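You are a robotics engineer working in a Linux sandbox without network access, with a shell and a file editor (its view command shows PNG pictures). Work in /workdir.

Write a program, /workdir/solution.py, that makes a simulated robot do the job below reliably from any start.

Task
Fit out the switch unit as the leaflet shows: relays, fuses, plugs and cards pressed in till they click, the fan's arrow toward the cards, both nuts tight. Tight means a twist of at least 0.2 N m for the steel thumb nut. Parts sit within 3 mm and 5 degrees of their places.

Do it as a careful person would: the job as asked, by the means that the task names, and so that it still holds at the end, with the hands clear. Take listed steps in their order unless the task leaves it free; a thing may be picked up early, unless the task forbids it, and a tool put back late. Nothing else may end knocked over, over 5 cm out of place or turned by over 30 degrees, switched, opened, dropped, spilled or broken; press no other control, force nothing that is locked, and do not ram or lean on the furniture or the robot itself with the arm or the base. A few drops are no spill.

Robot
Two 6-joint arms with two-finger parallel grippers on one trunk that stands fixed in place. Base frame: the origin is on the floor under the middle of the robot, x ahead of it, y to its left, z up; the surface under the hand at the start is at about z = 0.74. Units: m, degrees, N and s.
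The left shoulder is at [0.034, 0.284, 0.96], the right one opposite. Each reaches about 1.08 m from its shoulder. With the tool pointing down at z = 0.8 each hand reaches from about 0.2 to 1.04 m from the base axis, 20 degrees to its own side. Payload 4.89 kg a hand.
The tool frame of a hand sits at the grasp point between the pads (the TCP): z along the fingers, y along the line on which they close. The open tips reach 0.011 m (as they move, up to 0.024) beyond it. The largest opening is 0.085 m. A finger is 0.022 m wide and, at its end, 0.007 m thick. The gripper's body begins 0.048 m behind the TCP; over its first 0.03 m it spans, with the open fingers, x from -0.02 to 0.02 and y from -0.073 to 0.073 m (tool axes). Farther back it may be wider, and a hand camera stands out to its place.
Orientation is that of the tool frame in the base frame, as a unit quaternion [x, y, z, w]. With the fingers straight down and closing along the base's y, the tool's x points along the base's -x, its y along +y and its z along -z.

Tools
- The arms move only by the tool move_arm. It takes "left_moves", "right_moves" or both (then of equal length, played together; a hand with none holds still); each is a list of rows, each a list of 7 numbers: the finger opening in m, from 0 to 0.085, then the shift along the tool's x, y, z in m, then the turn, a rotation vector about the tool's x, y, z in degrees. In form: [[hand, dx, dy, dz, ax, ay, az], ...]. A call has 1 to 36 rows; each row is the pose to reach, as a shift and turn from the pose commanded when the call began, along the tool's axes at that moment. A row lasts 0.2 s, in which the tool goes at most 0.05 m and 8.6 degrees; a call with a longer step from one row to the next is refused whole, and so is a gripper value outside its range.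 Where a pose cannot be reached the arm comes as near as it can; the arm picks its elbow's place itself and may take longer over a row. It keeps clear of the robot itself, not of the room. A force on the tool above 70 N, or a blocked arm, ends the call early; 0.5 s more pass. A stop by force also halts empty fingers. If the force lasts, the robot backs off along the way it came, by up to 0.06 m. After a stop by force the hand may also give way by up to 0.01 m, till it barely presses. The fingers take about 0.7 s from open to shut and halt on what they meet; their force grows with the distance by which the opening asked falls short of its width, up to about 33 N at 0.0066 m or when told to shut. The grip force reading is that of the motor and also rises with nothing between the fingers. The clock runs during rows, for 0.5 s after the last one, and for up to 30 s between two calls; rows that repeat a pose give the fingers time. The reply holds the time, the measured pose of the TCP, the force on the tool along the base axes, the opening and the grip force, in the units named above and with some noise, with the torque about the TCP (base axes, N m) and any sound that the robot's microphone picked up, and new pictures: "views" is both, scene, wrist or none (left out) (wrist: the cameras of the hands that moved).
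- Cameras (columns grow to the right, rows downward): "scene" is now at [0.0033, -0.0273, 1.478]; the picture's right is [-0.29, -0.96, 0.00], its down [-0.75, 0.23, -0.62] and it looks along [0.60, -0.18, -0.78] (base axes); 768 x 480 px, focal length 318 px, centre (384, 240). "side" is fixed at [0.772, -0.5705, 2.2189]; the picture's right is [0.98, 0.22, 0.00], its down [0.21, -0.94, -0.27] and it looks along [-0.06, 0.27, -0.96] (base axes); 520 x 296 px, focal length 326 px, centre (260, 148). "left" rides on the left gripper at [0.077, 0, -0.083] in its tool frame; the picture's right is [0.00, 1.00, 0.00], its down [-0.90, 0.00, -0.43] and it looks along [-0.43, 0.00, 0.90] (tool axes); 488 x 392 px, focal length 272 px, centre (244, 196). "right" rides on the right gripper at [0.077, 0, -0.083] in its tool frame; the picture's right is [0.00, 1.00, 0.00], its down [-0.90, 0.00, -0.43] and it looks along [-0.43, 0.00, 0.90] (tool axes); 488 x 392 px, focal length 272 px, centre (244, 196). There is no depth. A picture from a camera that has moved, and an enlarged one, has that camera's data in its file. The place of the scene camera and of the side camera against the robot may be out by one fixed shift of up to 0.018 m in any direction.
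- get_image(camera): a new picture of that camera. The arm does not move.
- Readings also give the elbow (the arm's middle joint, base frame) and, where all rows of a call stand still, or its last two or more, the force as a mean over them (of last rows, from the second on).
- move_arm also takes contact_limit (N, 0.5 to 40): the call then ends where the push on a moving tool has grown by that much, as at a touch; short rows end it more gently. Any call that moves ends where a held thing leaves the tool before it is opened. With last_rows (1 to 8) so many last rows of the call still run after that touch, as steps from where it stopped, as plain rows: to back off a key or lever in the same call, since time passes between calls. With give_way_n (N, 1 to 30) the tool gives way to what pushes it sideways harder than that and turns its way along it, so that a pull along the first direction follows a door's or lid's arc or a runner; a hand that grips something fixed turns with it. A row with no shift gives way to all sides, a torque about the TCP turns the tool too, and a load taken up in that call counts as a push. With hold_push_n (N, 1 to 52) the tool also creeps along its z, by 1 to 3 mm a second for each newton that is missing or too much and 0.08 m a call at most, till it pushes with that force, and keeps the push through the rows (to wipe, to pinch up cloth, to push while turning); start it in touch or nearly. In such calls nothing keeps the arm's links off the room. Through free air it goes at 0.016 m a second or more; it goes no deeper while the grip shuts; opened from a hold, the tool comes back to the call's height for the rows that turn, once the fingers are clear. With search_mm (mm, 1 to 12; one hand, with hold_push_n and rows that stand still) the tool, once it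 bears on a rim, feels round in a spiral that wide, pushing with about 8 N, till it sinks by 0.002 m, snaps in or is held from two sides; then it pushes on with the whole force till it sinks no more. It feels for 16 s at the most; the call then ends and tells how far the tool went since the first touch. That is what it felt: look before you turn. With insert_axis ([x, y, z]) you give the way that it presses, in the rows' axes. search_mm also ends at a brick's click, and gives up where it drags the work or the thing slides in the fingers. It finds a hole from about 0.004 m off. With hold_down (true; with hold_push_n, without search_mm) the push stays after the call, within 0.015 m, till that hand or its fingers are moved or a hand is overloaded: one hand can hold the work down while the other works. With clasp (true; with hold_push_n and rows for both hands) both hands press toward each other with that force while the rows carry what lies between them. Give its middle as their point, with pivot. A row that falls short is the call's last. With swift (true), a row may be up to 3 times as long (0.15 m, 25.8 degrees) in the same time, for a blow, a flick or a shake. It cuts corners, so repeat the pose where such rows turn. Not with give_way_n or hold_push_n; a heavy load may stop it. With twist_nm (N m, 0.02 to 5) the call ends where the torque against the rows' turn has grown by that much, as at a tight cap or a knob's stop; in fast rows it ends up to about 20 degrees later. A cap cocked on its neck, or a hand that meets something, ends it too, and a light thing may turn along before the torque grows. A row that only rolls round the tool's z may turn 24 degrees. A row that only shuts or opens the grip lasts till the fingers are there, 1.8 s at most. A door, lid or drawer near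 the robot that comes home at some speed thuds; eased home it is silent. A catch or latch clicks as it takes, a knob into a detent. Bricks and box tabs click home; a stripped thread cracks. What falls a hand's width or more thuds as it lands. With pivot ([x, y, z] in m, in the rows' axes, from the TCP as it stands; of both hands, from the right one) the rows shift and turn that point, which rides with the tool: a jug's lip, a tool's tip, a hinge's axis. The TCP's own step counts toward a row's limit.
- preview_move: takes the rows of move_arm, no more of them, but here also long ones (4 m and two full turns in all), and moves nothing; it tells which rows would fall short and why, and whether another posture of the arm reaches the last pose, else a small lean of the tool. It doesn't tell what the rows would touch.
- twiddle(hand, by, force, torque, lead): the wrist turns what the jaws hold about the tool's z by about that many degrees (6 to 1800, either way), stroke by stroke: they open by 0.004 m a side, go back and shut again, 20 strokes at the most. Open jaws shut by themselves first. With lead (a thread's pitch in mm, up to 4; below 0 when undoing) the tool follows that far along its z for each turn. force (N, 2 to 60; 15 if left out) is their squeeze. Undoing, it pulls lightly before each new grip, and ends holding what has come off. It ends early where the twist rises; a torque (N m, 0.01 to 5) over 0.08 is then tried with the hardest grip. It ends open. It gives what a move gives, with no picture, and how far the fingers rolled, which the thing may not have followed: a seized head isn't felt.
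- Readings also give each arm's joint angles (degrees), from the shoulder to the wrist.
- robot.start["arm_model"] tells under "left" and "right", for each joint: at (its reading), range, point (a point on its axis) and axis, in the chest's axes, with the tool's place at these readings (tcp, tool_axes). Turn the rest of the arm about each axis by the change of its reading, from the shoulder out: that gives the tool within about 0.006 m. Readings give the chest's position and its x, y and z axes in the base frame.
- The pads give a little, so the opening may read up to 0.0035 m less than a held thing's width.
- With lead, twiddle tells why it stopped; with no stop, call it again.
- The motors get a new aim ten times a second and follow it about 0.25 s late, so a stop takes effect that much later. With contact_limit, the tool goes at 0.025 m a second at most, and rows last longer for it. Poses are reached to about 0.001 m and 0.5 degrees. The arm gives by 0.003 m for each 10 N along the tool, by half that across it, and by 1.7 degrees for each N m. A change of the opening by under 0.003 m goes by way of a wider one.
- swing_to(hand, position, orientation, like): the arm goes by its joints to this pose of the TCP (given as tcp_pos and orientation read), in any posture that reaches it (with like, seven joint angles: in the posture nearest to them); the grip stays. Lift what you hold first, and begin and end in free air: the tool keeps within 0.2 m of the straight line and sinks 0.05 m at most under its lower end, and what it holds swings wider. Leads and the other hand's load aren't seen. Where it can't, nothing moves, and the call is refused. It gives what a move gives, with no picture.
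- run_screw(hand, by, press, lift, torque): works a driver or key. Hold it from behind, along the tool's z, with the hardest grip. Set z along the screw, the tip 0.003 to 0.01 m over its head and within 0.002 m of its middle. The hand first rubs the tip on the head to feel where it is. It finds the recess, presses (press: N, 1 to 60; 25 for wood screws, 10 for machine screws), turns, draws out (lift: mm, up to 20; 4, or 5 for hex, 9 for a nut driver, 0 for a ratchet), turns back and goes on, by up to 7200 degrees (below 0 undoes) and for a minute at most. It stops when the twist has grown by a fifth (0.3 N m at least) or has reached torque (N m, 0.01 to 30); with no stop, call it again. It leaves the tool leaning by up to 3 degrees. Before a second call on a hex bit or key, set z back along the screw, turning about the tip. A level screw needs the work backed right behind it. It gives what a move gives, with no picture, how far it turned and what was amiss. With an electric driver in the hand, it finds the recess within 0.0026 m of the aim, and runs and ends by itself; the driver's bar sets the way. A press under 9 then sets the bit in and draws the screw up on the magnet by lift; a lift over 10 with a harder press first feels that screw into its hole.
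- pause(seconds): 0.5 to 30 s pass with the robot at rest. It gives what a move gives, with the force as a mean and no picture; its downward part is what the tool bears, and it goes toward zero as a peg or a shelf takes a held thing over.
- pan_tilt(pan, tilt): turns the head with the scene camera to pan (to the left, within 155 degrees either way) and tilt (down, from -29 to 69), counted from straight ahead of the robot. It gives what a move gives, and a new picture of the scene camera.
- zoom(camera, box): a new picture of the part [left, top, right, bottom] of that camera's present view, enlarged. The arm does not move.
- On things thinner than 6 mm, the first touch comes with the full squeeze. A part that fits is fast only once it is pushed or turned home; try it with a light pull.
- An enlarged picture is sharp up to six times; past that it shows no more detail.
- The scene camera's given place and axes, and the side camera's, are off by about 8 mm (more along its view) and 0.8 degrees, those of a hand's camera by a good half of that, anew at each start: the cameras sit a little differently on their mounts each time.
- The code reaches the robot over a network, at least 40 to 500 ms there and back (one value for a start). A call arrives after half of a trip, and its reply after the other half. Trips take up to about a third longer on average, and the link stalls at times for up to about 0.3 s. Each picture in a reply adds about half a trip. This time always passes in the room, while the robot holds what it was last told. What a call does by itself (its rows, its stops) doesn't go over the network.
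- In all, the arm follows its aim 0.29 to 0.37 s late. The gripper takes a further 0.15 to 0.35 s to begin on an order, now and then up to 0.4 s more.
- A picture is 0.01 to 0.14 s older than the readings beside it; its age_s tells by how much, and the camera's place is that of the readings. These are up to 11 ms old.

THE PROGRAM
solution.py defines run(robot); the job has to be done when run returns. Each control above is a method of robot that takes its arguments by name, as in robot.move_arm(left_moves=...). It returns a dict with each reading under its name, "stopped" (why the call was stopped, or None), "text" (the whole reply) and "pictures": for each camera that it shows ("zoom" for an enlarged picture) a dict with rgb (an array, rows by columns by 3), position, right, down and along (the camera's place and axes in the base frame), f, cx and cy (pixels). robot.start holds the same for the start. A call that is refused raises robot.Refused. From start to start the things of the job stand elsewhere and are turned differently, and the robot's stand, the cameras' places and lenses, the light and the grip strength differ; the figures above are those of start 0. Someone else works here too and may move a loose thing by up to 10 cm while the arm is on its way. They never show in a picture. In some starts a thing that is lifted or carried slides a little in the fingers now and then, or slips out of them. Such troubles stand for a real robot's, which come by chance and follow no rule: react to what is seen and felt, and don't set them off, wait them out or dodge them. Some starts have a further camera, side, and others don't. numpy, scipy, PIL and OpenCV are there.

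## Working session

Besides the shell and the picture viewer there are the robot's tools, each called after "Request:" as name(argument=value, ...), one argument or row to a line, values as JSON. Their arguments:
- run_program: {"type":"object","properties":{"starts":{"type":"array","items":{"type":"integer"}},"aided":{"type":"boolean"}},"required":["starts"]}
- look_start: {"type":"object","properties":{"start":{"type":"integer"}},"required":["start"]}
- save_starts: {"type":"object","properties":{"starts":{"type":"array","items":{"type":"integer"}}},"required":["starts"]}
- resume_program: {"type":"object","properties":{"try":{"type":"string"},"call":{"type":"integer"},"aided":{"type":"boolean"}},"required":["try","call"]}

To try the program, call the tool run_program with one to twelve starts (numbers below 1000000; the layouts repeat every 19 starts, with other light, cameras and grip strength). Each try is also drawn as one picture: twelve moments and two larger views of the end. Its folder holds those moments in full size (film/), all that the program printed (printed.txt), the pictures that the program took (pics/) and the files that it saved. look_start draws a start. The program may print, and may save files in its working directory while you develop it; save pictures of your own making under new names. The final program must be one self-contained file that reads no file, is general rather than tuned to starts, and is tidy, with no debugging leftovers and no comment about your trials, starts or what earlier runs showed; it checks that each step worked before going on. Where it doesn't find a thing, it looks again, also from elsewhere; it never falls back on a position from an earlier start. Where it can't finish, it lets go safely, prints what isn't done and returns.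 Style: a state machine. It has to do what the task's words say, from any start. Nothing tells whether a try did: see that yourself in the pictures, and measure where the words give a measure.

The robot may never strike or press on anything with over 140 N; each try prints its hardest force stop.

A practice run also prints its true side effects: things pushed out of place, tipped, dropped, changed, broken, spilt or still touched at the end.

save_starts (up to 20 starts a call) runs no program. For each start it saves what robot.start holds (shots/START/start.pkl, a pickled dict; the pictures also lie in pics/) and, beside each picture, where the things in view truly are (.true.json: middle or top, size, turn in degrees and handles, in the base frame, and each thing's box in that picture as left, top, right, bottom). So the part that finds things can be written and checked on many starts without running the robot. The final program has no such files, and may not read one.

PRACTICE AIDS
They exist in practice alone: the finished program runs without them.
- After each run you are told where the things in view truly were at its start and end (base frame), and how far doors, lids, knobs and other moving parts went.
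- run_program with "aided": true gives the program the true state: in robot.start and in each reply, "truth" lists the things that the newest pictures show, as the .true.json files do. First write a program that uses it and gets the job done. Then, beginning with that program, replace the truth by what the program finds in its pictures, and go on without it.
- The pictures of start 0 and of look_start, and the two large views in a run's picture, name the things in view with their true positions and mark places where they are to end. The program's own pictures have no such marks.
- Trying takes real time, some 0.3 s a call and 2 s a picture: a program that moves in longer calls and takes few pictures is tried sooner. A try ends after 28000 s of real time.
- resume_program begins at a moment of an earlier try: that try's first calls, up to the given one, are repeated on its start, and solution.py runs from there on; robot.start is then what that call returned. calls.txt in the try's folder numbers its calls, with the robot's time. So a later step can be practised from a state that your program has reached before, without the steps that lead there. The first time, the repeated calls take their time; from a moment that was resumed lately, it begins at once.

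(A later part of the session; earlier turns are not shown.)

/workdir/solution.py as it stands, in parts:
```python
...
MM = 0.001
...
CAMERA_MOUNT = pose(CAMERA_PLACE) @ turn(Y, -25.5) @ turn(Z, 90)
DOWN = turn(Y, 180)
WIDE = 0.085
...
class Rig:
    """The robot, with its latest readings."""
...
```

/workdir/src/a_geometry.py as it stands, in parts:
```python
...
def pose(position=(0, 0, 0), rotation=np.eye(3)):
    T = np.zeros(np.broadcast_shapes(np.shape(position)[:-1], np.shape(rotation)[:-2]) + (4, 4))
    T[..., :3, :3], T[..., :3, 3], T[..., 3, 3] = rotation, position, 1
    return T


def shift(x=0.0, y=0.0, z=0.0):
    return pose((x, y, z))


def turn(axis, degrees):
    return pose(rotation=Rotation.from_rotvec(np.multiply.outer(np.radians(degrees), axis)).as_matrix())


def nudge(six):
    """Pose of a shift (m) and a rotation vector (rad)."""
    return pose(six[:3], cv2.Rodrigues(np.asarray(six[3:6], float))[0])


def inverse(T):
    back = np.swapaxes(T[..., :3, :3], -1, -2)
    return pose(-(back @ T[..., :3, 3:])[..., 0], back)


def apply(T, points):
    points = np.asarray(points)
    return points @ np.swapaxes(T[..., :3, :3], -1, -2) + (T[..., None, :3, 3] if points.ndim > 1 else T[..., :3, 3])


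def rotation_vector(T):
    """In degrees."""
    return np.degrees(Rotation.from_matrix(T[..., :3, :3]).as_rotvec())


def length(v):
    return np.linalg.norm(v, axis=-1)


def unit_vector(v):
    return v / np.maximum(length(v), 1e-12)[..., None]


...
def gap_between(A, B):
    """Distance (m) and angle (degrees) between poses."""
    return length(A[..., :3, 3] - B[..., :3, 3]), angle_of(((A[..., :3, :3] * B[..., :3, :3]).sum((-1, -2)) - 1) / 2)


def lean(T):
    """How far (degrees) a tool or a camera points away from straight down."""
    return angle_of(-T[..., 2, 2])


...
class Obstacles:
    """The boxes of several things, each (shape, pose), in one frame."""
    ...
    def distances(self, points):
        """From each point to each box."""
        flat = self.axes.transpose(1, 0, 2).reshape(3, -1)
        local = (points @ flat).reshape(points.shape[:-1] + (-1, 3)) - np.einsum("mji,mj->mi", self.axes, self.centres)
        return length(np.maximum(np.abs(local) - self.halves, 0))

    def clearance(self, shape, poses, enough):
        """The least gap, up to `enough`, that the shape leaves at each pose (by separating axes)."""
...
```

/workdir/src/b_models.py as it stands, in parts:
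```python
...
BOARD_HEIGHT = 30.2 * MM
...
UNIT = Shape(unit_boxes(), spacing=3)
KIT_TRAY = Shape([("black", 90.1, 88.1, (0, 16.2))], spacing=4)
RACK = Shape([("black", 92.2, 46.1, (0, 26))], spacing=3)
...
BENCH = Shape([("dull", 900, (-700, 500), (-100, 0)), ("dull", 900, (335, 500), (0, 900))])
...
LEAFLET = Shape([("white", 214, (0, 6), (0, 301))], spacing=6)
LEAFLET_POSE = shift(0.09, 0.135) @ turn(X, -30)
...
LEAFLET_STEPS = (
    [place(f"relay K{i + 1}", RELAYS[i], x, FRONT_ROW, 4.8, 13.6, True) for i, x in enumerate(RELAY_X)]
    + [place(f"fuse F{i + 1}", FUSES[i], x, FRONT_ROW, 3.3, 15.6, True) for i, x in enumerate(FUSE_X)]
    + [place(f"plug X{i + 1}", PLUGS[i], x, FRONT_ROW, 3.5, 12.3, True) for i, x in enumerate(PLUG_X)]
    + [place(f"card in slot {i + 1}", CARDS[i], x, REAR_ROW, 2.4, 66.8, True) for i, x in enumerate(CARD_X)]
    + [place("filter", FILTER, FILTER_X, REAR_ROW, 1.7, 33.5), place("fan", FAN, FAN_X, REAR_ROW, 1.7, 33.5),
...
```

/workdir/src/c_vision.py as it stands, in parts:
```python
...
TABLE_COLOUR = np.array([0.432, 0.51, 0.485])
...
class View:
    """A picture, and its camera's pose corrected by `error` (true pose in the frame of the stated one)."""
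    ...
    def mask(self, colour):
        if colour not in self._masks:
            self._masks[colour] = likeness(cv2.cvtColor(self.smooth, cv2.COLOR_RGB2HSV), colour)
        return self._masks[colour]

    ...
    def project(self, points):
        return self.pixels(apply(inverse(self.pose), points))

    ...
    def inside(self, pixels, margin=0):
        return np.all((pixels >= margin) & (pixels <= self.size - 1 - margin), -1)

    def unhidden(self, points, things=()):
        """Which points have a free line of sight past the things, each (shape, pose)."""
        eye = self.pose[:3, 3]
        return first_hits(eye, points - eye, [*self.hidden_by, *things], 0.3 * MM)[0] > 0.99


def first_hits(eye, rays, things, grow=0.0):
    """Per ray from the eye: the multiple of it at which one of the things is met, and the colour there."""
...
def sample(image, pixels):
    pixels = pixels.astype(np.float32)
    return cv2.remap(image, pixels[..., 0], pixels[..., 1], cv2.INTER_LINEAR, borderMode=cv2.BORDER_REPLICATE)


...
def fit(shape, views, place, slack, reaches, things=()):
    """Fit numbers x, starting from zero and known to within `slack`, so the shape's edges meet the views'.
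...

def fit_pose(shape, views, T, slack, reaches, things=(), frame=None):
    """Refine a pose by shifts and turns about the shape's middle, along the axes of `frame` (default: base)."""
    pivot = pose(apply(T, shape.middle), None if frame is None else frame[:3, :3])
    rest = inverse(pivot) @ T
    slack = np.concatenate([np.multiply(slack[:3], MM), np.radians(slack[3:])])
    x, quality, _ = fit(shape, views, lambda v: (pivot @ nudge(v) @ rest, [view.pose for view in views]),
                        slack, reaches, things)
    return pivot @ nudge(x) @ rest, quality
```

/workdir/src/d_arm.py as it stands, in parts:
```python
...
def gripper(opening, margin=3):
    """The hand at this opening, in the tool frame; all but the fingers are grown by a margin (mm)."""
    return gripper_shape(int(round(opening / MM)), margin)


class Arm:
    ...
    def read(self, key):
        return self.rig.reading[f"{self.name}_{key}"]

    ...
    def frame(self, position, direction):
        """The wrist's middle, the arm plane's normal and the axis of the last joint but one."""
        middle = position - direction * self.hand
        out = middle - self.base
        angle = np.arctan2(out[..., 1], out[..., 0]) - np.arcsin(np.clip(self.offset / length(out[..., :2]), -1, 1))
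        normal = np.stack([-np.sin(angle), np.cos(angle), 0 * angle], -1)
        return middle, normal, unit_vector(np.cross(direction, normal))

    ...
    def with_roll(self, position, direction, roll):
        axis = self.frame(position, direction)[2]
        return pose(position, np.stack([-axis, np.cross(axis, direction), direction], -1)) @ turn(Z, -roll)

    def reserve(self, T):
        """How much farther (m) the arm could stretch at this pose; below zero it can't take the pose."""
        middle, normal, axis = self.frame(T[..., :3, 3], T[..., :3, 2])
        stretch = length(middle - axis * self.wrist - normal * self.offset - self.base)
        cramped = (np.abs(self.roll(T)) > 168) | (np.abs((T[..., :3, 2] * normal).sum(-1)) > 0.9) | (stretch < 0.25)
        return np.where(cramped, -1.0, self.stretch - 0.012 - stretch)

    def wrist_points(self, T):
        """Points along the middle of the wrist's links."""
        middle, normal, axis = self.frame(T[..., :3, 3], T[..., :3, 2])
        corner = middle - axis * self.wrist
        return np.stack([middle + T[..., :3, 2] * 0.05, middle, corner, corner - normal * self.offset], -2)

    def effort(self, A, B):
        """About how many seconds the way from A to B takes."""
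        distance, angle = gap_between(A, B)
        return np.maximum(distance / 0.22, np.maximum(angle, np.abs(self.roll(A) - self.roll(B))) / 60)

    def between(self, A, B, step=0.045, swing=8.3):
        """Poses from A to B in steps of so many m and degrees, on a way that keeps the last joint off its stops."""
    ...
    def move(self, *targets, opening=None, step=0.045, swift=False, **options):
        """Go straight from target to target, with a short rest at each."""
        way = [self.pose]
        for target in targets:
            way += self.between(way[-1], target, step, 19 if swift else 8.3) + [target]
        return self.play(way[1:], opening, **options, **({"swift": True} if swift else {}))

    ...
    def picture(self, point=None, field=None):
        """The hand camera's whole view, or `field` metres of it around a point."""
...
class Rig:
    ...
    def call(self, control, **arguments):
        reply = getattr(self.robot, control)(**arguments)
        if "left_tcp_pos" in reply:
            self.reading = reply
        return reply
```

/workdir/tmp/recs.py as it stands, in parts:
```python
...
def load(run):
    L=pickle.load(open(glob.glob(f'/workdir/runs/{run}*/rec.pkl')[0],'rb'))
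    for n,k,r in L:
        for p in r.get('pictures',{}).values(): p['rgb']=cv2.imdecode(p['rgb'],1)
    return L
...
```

```bash
cd /workdir; cat >> src/c_vision.py <<'E'


def plan_grid(frame, x_range, y_range, step):
    """Points on the plane z = 0 of a frame, as rows along its x."""
    x, y = np.meshgrid(np.arange(*x_range, step), np.arange(*y_range, step))
    return apply(frame, np.stack([x, y, 0 * x], -1))


def find_board(view, height):
    """The unit's rough pose, from the green rectangle of its board; None if there is none."""
    grid = plan_grid(shift(z=height), (0.2, 1.3), (-0.9, 0.9), 2 * MM)
    pixels = view.project(grid)
    green = ((sample(view.mask("board"), pixels) > 0.5) & view.inside(pixels)).astype(np.uint8)
    count, labels, stats, _ = cv2.connectedComponentsWithStats(cv2.morphologyEx(green, cv2.MORPH_OPEN, np.ones((3, 3))))
    if count < 2:
        return None
    board = grid[labels == 1 + stats[1:, cv2.CC_STAT_AREA].argmax()]
    (x, y), sides, angle = cv2.minAreaRect(board[:, :2].astype(np.float32))
    if not (0.32 < max(sides) < 0.39 and 0.15 < min(sides) < 0.22):
        return None
    rough = shift(x, y, height) @ turn(Z, angle + (90 if sides[0] < sides[1] else 0))
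    fits = [fit_pose(UNIT, [view], rough @ turn(Z, flip), (10, 10, 1, 0.01, 0.01, 3), (0.015, 0.008)) for flip in (0, 180)]
    return max(fits, key=lambda result: result[1])[0]
E
cat > src/e_world.py <<'E'


# ---------------------------------------------------------------- what is known of the bench

class Setback(Exception):
    """A step didn't turn out as it should."""


class Piece:
    """One part: its pose (None while it is missing or in a hand) and the place it has been fitted in."""

    def __init__(self, kind):
        self.kind, self.pose, self.place = kind, None, None


class World:
    def __init__(self, unit):
        self.unit = unit
        self.stands = {KIT_TRAY: None, RACK: None}
        self.pieces = [Piece(step.kind) for step in LEAFLET_STEPS]

    @property
    def bench(self):
        return self.unit @ shift(z=-BOARD_HEIGHT)

    @property
    def level(self):
        return self.unit[2, 3] - BOARD_HEIGHT

    def things(self, without=None):
        """All that stands on the bench, each as (shape, pose)."""
        found = [(UNIT, self.unit), (LEAFLET, self.bench @ LEAFLET_POSE), *self.stands.items()]
        found += [(piece.kind.shape, piece.pose) for piece in self.pieces if piece is not without]
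        return [(shape, T) for shape, T in found if T is not None]

    def obstacles(self, without=None):
        return Obstacles([(BENCH, self.bench), *self.things(without)])
E
cat > src/f_pilot.py <<'E'


# ---------------------------------------------------------------- moving about

TRAVEL_GAP = 0.02
LOOKS = np.concatenate([turn(Z, side) @ turn(Y, tilt) @ turn(Z, np.arange(0, 360, 30.0)) @ DOWN
                        for tilt in (0, 14, 28, 40) for side in range(0, 360 if tilt else 1, 45)])


def room(arm, poses, obstacles, opening, enough, load=None):
    """The least gap that the hand, the wrist and a load, given as (shape, pose in the hand), leave at each pose."""
    gaps = np.minimum(obstacles.clearance(gripper(opening), poses, enough),
                      obstacles.distances(arm.wrist_points(poses)).min((-1, -2)) - WRIST_RADIUS)
    return gaps if load is None else np.minimum(gaps, obstacles.clearance(load[0], poses @ load[1], enough))


class Pilot:
    """Takes one hand at a time about the bench, clear of what is known; the other waits aside."""

    def __init__(self, rig, world):
        self.rig, self.world, self.active = rig, world, None

    @staticmethod
    def parking(arm):
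        return arm.with_roll(np.array([0.36, 0.62 * arm.side, 1.12]), -Z, 0.0)

    def park(self):
        if self.active is not None:
            self.travel(self.active, self.parking(self.active), WIDE)
            self.active = None

    def route(self, arm, target, opening, load):
        """Corners of the lowest way up, across and down to the target that keeps clear of everything."""
        start, obstacles = arm.pose, self.world.obstacles()
        ends = np.array([start, target])
        tight = room(arm, ends, obstacles, opening, TRAVEL_GAP, load) - 1.5 * MM

        def raised(T, height):
            T = shift(z=height - T[2, 3]) @ T
            while arm.reserve(T) < 0.005 and length(T[:2, 3] - arm.base[:2]) > 0.5:
                T = arm.with_roll(T[:3, 3] + 0.01 * unit_vector((arm.base - T[:3, 3]) * (1, 1, 0)), T[:3, 2], arm.roll(T))
            return T

        best, best_gap = None, -np.inf
        for height in np.arange(ends[:, 2, 3].min(), 1.25, 0.03):
            corners = [raised(T, height) for T in ends if height > T[2, 3] + 0.01] + [target]
            way = np.array([T for A, B in zip([start] + corners, corners) for T in arm.between(A, B, 0.015, 6)])
            wanted = np.full(len(way), TRAVEL_GAP - 1.5 * MM)
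            for end, gap in zip(ends, tight):
                away = length(way[:, :2, 3] - end[:2, 3]) + 0.1 * np.radians(gap_between(way, end)[1])
                wanted = np.minimum(wanted, gap + 0.4 * away)
            gap = min((room(arm, way, obstacles, opening, TRAVEL_GAP, load) - wanted).min(),
                      arm.reserve(way).clip(-0.03).min() + 0.011)
            if gap >= 0:
                return corners
            if gap > best_gap:
                best, best_gap = corners, gap
        if best_gap < -0.012:
            raise Setback("no free way for the hand")
        return best

    def travel(self, arm, target, opening=None, load=None):
        if arm is not self.active:
            self.park()
            self.active = arm
        widest = arm.width if load else max(arm.width, opening or 0)
        reply = arm.move(*self.route(arm, target, widest, load), opening=opening, swift=load is None)
        if reply["stopped"]:
            raise Setback(reply["stopped"])
        if gap_between(arm.pose, target)[0] > 0.012:
            raise Setback("the arm fell short")

    def look(self, point, distance, wish=None, arms=None, without=None):
        """Bring a hand camera to face the point from above; wish(arm, tools, cameras) adds to each pose's cost."""
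        cameras = LOOKS @ CAMERA_MOUNT
        cameras = np.concatenate([pose(point - cameras[:, :3, 2] * distance * far, cameras[:, :3, :3])
                                  for far in (1, 1.3, 1.7)])
        tools = cameras @ inverse(CAMERA_MOUNT)
        hidden = first_hits(point, cameras[:, :3, 3] - point, self.world.things(without))[0] < 1
        basic = 3 * (length(cameras[:, :3, 3] - point) / distance - 1) + (lean(cameras) / 22) ** 2 + 6 * hidden
        choices = []
        for arm in arms or self.rig.arms:
            usable = np.flatnonzero((arm.reserve(tools) > 0.01) & (lean(cameras) < 55)
                                    & (tools[:, 2, 3] > self.world.level + 0.13))
            cost = basic + arm.effort(arm.pose, tools) + 2 * (arm is not self.active)
            cost = cost + (wish(arm, tools, cameras) if wish else 0)
            usable = usable[np.argsort(cost[usable])][:120]
            usable = usable[room(arm, tools[usable], self.world.obstacles(), WIDE, 0.03) >= 0.025] if len(usable) else []
            choices += [(cost[i], arm, tools[i]) for i in usable[:1]]
        if not choices:
            raise Setback("no place to look from")
        _, arm, tool = min(choices, key=lambda choice: choice[0])
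        self.travel(arm, tool, WIDE)
        return arm
E
cat > src/g_calibration.py <<'E'


# ---------------------------------------------------------------- finding the unit and calibrating the cameras

BENCH_LEVEL = 0.74


def spot_unit(rig):
    """Clear the head camera's view and find the unit roughly, turning the head if need be."""
    for arm in rig.arms:
        arm.move(Pilot.parking(arm), opening=WIDE, swift=True)
    for pan in (None, 0, -30, 30, -60, 60):
        reply = rig.call("get_image", camera="scene") if pan is None else rig.call("pan_tilt", pan=pan, tilt=48)
        unit = find_board(View(reply["pictures"]["scene"]), BENCH_LEVEL + BOARD_HEIGHT)
        if unit is not None:
            return unit
    raise Setback("the switch unit is not in sight")


def balance(arm, view, world):
    """Set the camera's colour gains so that the bench in front of the unit has its own colour."""
    points = plan_grid(world.bench, (-0.4, 0.4), (-0.4, 0.1), 0.01).reshape(-1, 3)
    points = points[view.inside(view.project(points), 5)]
    points = points[view.unhidden(points, world.things())]
    if len(points) > 50:
        arm.gains = arm.gains * TABLE_COLOUR / np.median(sample(view.smooth, view.project(points)[None])[0], 0)


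def fit_cameras(world, sights, reaches):
    """Fit the unit's pose and the errors of the cameras' mounts to the sights, each (arm, view)."""
    arms = list(dict.fromkeys(arm for arm, _ in sights))
    slack = [0.01, 0.01, 0.003, 0.03] + [0.005, 0.005, 0.005, 0.01, 0.01, 0.01] * len(arms)

    def errors(x):
        return {arm: arm.camera_error @ nudge(x[4 + 6 * i:]) for i, arm in enumerate(arms)}

    def poses(x):
        mounts = errors(x)
        return world.unit @ nudge([*x[:3], 0, 0, x[3]]), [view.stated @ mounts[arm] for arm, view in sights]

    x, quality, _ = fit(UNIT, [view for _, view in sights], poses, slack, reaches)
    world.unit, cameras = poses(x)
    for arm, error in errors(x).items():
        arm.camera_error = error
    for (_, view), camera in zip(sights, cameras):
        view.pose = camera
    return quality


def calibrate(pilot):
    """Look at the unit with each hand from several sides. Returns the views."""
    world, sights = pilot.world, []
    for arm in sorted(pilot.rig.arms, key=lambda arm: length(arm.base - world.unit[:3, 3])):
        for distance, roll, along in ((0.32, 0, 0.02), (0.2, 80, 0.1), (0.2, -10, 0.08), (0.24, -120, 0.1)):
            point = apply(world.unit, (-arm.side * along, -0.04, 0.025))
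            pilot.look(point, distance, lambda _, tools, __: np.abs(arm.roll(tools) + arm.side * roll) / 10, [arm])
            if not any(arm is seen for seen, _ in sights):
                balance(arm, arm.picture(), world)
            sights.append((arm, arm.picture()))
            if len(sights) == 1:
                closer = find_board(sights[0][1], world.unit[2, 3])
                world.unit = world.unit if closer is None else closer
        quality = fit_cameras(world, sights, (0.012, 0.006, 0.003, 0.0015, 0.001))
    if quality < 0.3:
        raise Setback("the unit doesn't look as it should")
    return [view for _, view in sights]
E
cat > dev/s1.py <<'E'
def main(robot):
    rig=Rig(robot); world=World(spot_unit(rig)); pilot=Pilot(rig,world)
    print('rough',world.unit[:3,3].round(4))
    views=calibrate(pilot)
    print('unit',world.unit[:3,3].round(4),rotation_vector(world.unit).round(2),'t',rig.reading['time_s'])
    pts=[apply(world.bench,(x,y,0.02)) for x in (-0.36,-0.12,0.14,0.40) for y in (-0.29,-0.07,0.19 if abs(x)>0.3 else 0.1)]
    for k in range(len(pts)):
        here=pilot.active.pose[:3,3]; s=pilot.active.side
        pts.sort(key=lambda p:length(p-here)+ (0.3 if (p[1]-world.unit[1,3])*s<0 else 0))
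        a=pilot.look(pts.pop(0),0.30); views.append(a.picture())
    print('t',rig.reading['time_s'])
    _pk.dump(dict(unit=world.unit,cal={a.name:(a.camera_error,a.gains) for a in rig.arms}),open('cal.pkl','wb'))
E
cat > dev/dry.py <<'E'
# kinematic dry run with blank pictures, to catch crashes
import sys,time
exec(open('/workdir/tmp/recs.py').read())
for _f in sorted(glob.glob('/workdir/src/[e-z]_*.py')): exec(open(_f).read())
class Dry:
    Refused=type('Refused',(Exception,),{})
    def __init__(s,n):
        s.start=pickle.load(open(f'/workdir/shots/{n}/start.pkl','rb')); s.r={k:v for k,v in s.start.items()}; s.t=0; s.log=[]
    def move_arm(s,**k):
        s.r=dict(s.r); s.r['stopped']=None
        for h in('left','right'):
            rows=k.get(h+'_moves')
            if not rows: continue
            T=pose(s.r[h+'_tcp_pos'],Rotation.from_quat(s.r[h+'_orientation']).as_matrix()); prev=np.eye(4); f=3 if k.get('swift') else 1
            assert len(rows)<=36
            for r in rows:
                S=nudge([*r[1:4],*np.radians(r[4:])]); d,a=gap_between(prev,S); assert d<=0.05*f and a<=8.6*f,(d,a); prev=S
            T=T@S; s.r[h+'_tcp_pos']=T[:3,3].tolist(); s.r[h+'_orientation']=Rotation.from_matrix(T[:3,:3]).as_quat().tolist(); s.r[h+'_grip_width']=rows[-1][0]
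            s.t+=0.2*len(rows)+0.8; s.r['time_s']=round(s.t,1); s.log.append((h,len(rows),T[:3,3].round(3)))
        return s.r
    def get_image(s,camera): 
        p=dict(s.start['pictures'][camera])
        if camera!='scene':
            T=pose(s.r[camera+'_tcp_pos'],Rotation.from_quat(s.r[camera+'_orientation']).as_matrix())@CAMERA_MOUNT
            p.update(position=T[:3,3],right=T[:3,0],down=T[:3,1],along=T[:3,2],rgb=p['rgb']*0+100)
        return {'pictures':{camera:p}}
E
cat > tmp/h2.py <<'E'
exec(open('/workdir/dev/dry.py').read()); exec(open('/workdir/dev/s1.py').read()); import pickle as _pk,os
os.chdir('/tmp')
_fc=fit_cameras
def fit_cameras(*a): _fc(*a); return 1
for n in range(19):
    r=Dry(n); t=time.time()
    try: main(r)
    except Setback as e: print('SETBACK',e)
    print(n,'cpu',round(time.time()-t,1),''.join(h[0] for h,_,_ in r.log))
E
python3 tmp/h2.py 2>&1 | paste - - - - | cut -c1-200
```

```text
rough [nan nan nan]	SETBACK no place to look from	0 cpu 0.1 lr	rough [nan nan nan]
SETBACK no place to look from	1 cpu 0.1 lr	rough [nan nan nan]	SETBACK no place to look from
2 cpu 0.1 lr	rough [nan nan nan]	SETBACK no place to look from	3 cpu 0.1 lr
rough [nan nan nan]	SETBACK no place to look from	4 cpu 0.1 lr	rough [nan nan nan]
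SETBACK no place to look from	5 cpu 0.1 lr	rough [nan nan nan]	SETBACK no place to look from
6 cpu 0.1 lr	rough [nan nan nan]	SETBACK no place to look from	7 cpu 0.1 lr
rough [nan nan nan]	SETBACK no place to look from	8 cpu 0.0 lr	rough [nan nan nan]
SETBACK no place to look from	9 cpu 0.1 lr	rough [nan nan nan]	SETBACK no place to look from
10 cpu 0.1 lr	rough [nan nan nan]	SETBACK no place to look from	11 cpu 0.1 lr
rough [nan nan nan]	SETBACK no place to look from	12 cpu 0.1 lr	rough [nan nan nan]
SETBACK no place to look from	13 cpu 0.1 lr	rough [nan nan nan]	SETBACK no place to look from
14 cpu 0.1 lr	rough [nan nan nan]	SETBACK no place to look from	15 cpu 0.1 lr
rough [nan nan nan]	SETBACK no place to look from	16 cpu 0.1 lr	rough [nan nan nan]
SETBACK no place to look from	17 cpu 0.1 lr	rough [nan nan nan]	SETBACK no place to look from
18 cpu 0.1 lr			
```

```bash
cd /workdir; python3 - <<'E'
s=open('src/c_vision.py').read()
s=s.replace("things=(), frame=None):","things=(), frame=np.eye(4)):").replace("None if frame is None else frame[:3, :3]","frame[:3, :3]").replace(" (default: base).",".")
open('src/c_vision.py','w').write(s)
E
python3 tmp/h2.py 2>&1 | paste - - - - | cut -c1-200
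```

```text
rough [ 0.7257 -0.1474  0.7707]	unit [ 0.7257 -0.1474  0.7707] [ -0.   -0.  -91.1] t 29.6	t 60.2	0 cpu 3.2 lrrrrrrllllllllllllllrrr
rough [0.7182 0.2288 0.7707]	unit [0.7182 0.2288 0.7707] [  0.    -0.   -89.87] t 30.2	t 61.2	1 cpu 3.2 lrlllllrrrrrrrrrrrrrllll
rough [ 0.7133 -0.0694  0.7705]	unit [ 0.7133 -0.0694  0.7705] [ -0.    -0.   -89.59] t 30.4	t 61.2	2 cpu 3.2 lrrrrrrllllllllllllllrrr
rough [ 0.6622 -0.1552  0.7702]	unit [ 0.6622 -0.1552  0.7702] [ -0.   -0.  -96.4] t 30.2	t 61.2	3 cpu 3.1 lrrrrrrllllllllllllllllr
rough [0.7459 0.0085 0.77  ]	unit [0.7459 0.0085 0.77  ] [ -0.    0.  -89.5] t 31.6	t 62.4	4 cpu 2.8 lrlllllrrrrrrrrrrrrrrlll
rough [0.6807 0.0326 0.7704]	unit [0.6807 0.0326 0.7704] [ -0.    -0.   -89.91] t 31.0	t 54.6	5 cpu 2.8 lrlllllrrrrrrrrrrrrrrrr
rough [0.6875 0.0389 0.7707]	unit [0.6875 0.0389 0.7707] [  0.    -0.   -90.06] t 31.4	t 62.0	6 cpu 2.9 lrlllllrrrrrrrrrrrrrrlll
rough [ 0.6508 -0.0483  0.7708]	unit [ 0.6508 -0.0483  0.7708] [ -0.    -0.   -90.29] t 30.8	t 61.2	7 cpu 2.9 lrrrrrrllllllllllllllrrr
rough [ 0.6987 -0.0383  0.7706]	unit [ 0.6987 -0.0383  0.7706] [  0.     0.   -89.98] t 31.0	t 61.6	8 cpu 2.9 lrrrrrrllllllllllllllrrr
rough [ 0.7123 -0.0042  0.7708]	unit [ 0.7123 -0.0042  0.7708] [ -0.    -0.   -89.93] t 31.0	t 61.6	9 cpu 2.9 lrrrrrrllllllllllllllrrr
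rough [0.6967 0.0018 0.7697]	unit [0.6967 0.0018 0.7697] [ -0.    -0.   -89.89] t 30.2	t 53.8	10 cpu 2.9 lrlllllrrrrrrrrrrrrrrrr
rough [ 6.506e-01 -4.000e-04  7.700e-01]	unit [ 6.506e-01 -4.000e-04  7.700e-01] [ -0.     0.   -89.16] t 30.8	t 61.0	11 cpu 3.2 lrrrrrrllllllllllllllrrr
rough [ 0.7042 -0.0029  0.7704]	unit [ 0.7042 -0.0029  0.7704] [  0.     0.   -89.97] t 30.8	t 61.4	12 cpu 3.0 lrrrrrrllllllllllllllrrr
rough [0.7121 0.0265 0.7698]	unit [0.7121 0.0265 0.7698] [ -0.   -0.  -89.4] t 31.2	t 61.8	13 cpu 3.2 lrlllllrrrrrrrrrrrrrrlll
rough [ 0.7398 -0.0483  0.7702]	unit [ 0.7398 -0.0483  0.7702] [  -0.     -0.   -101.21] t 31.2	t 61.8	14 cpu 3.2 lrrrrrrllllllllllllllrrr
rough [0.7126 0.0542 0.7709]	unit [0.7126 0.0542 0.7709] [  0.     0.   -89.41] t 30.8	t 61.4	15 cpu 3.2 lrlllllrrrrrrrrrrrrrrlll
rough [ 0.7668 -0.0681  0.7709]	unit [ 0.7668 -0.0681  0.7709] [ -0.    -0.   -90.24] t 31.0	t 62.2	16 cpu 3.2 lrrrrrrllllllllllllllrrr
rough [ 0.7698 -0.0056  0.7702]	unit [ 0.7698 -0.0056  0.7702] [  0.     0.   -96.69] t 31.4	t 62.0	17 cpu 3.1 lrrrrrrllllllllllllllrrr
rough [ 0.6529 -0.1574  0.77  ]	unit [ 0.6529 -0.1574  0.77  ] [ -0.    -0.   -89.73] t 29.6	t 60.8	18 cpu 3.0 lrrrrrrllllllllllllllllr
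```

```bash
cd /workdir; cat src/[a-g]_*.py dev/rec.py dev/s1.py > solution.py
```

```text
(no output)
```

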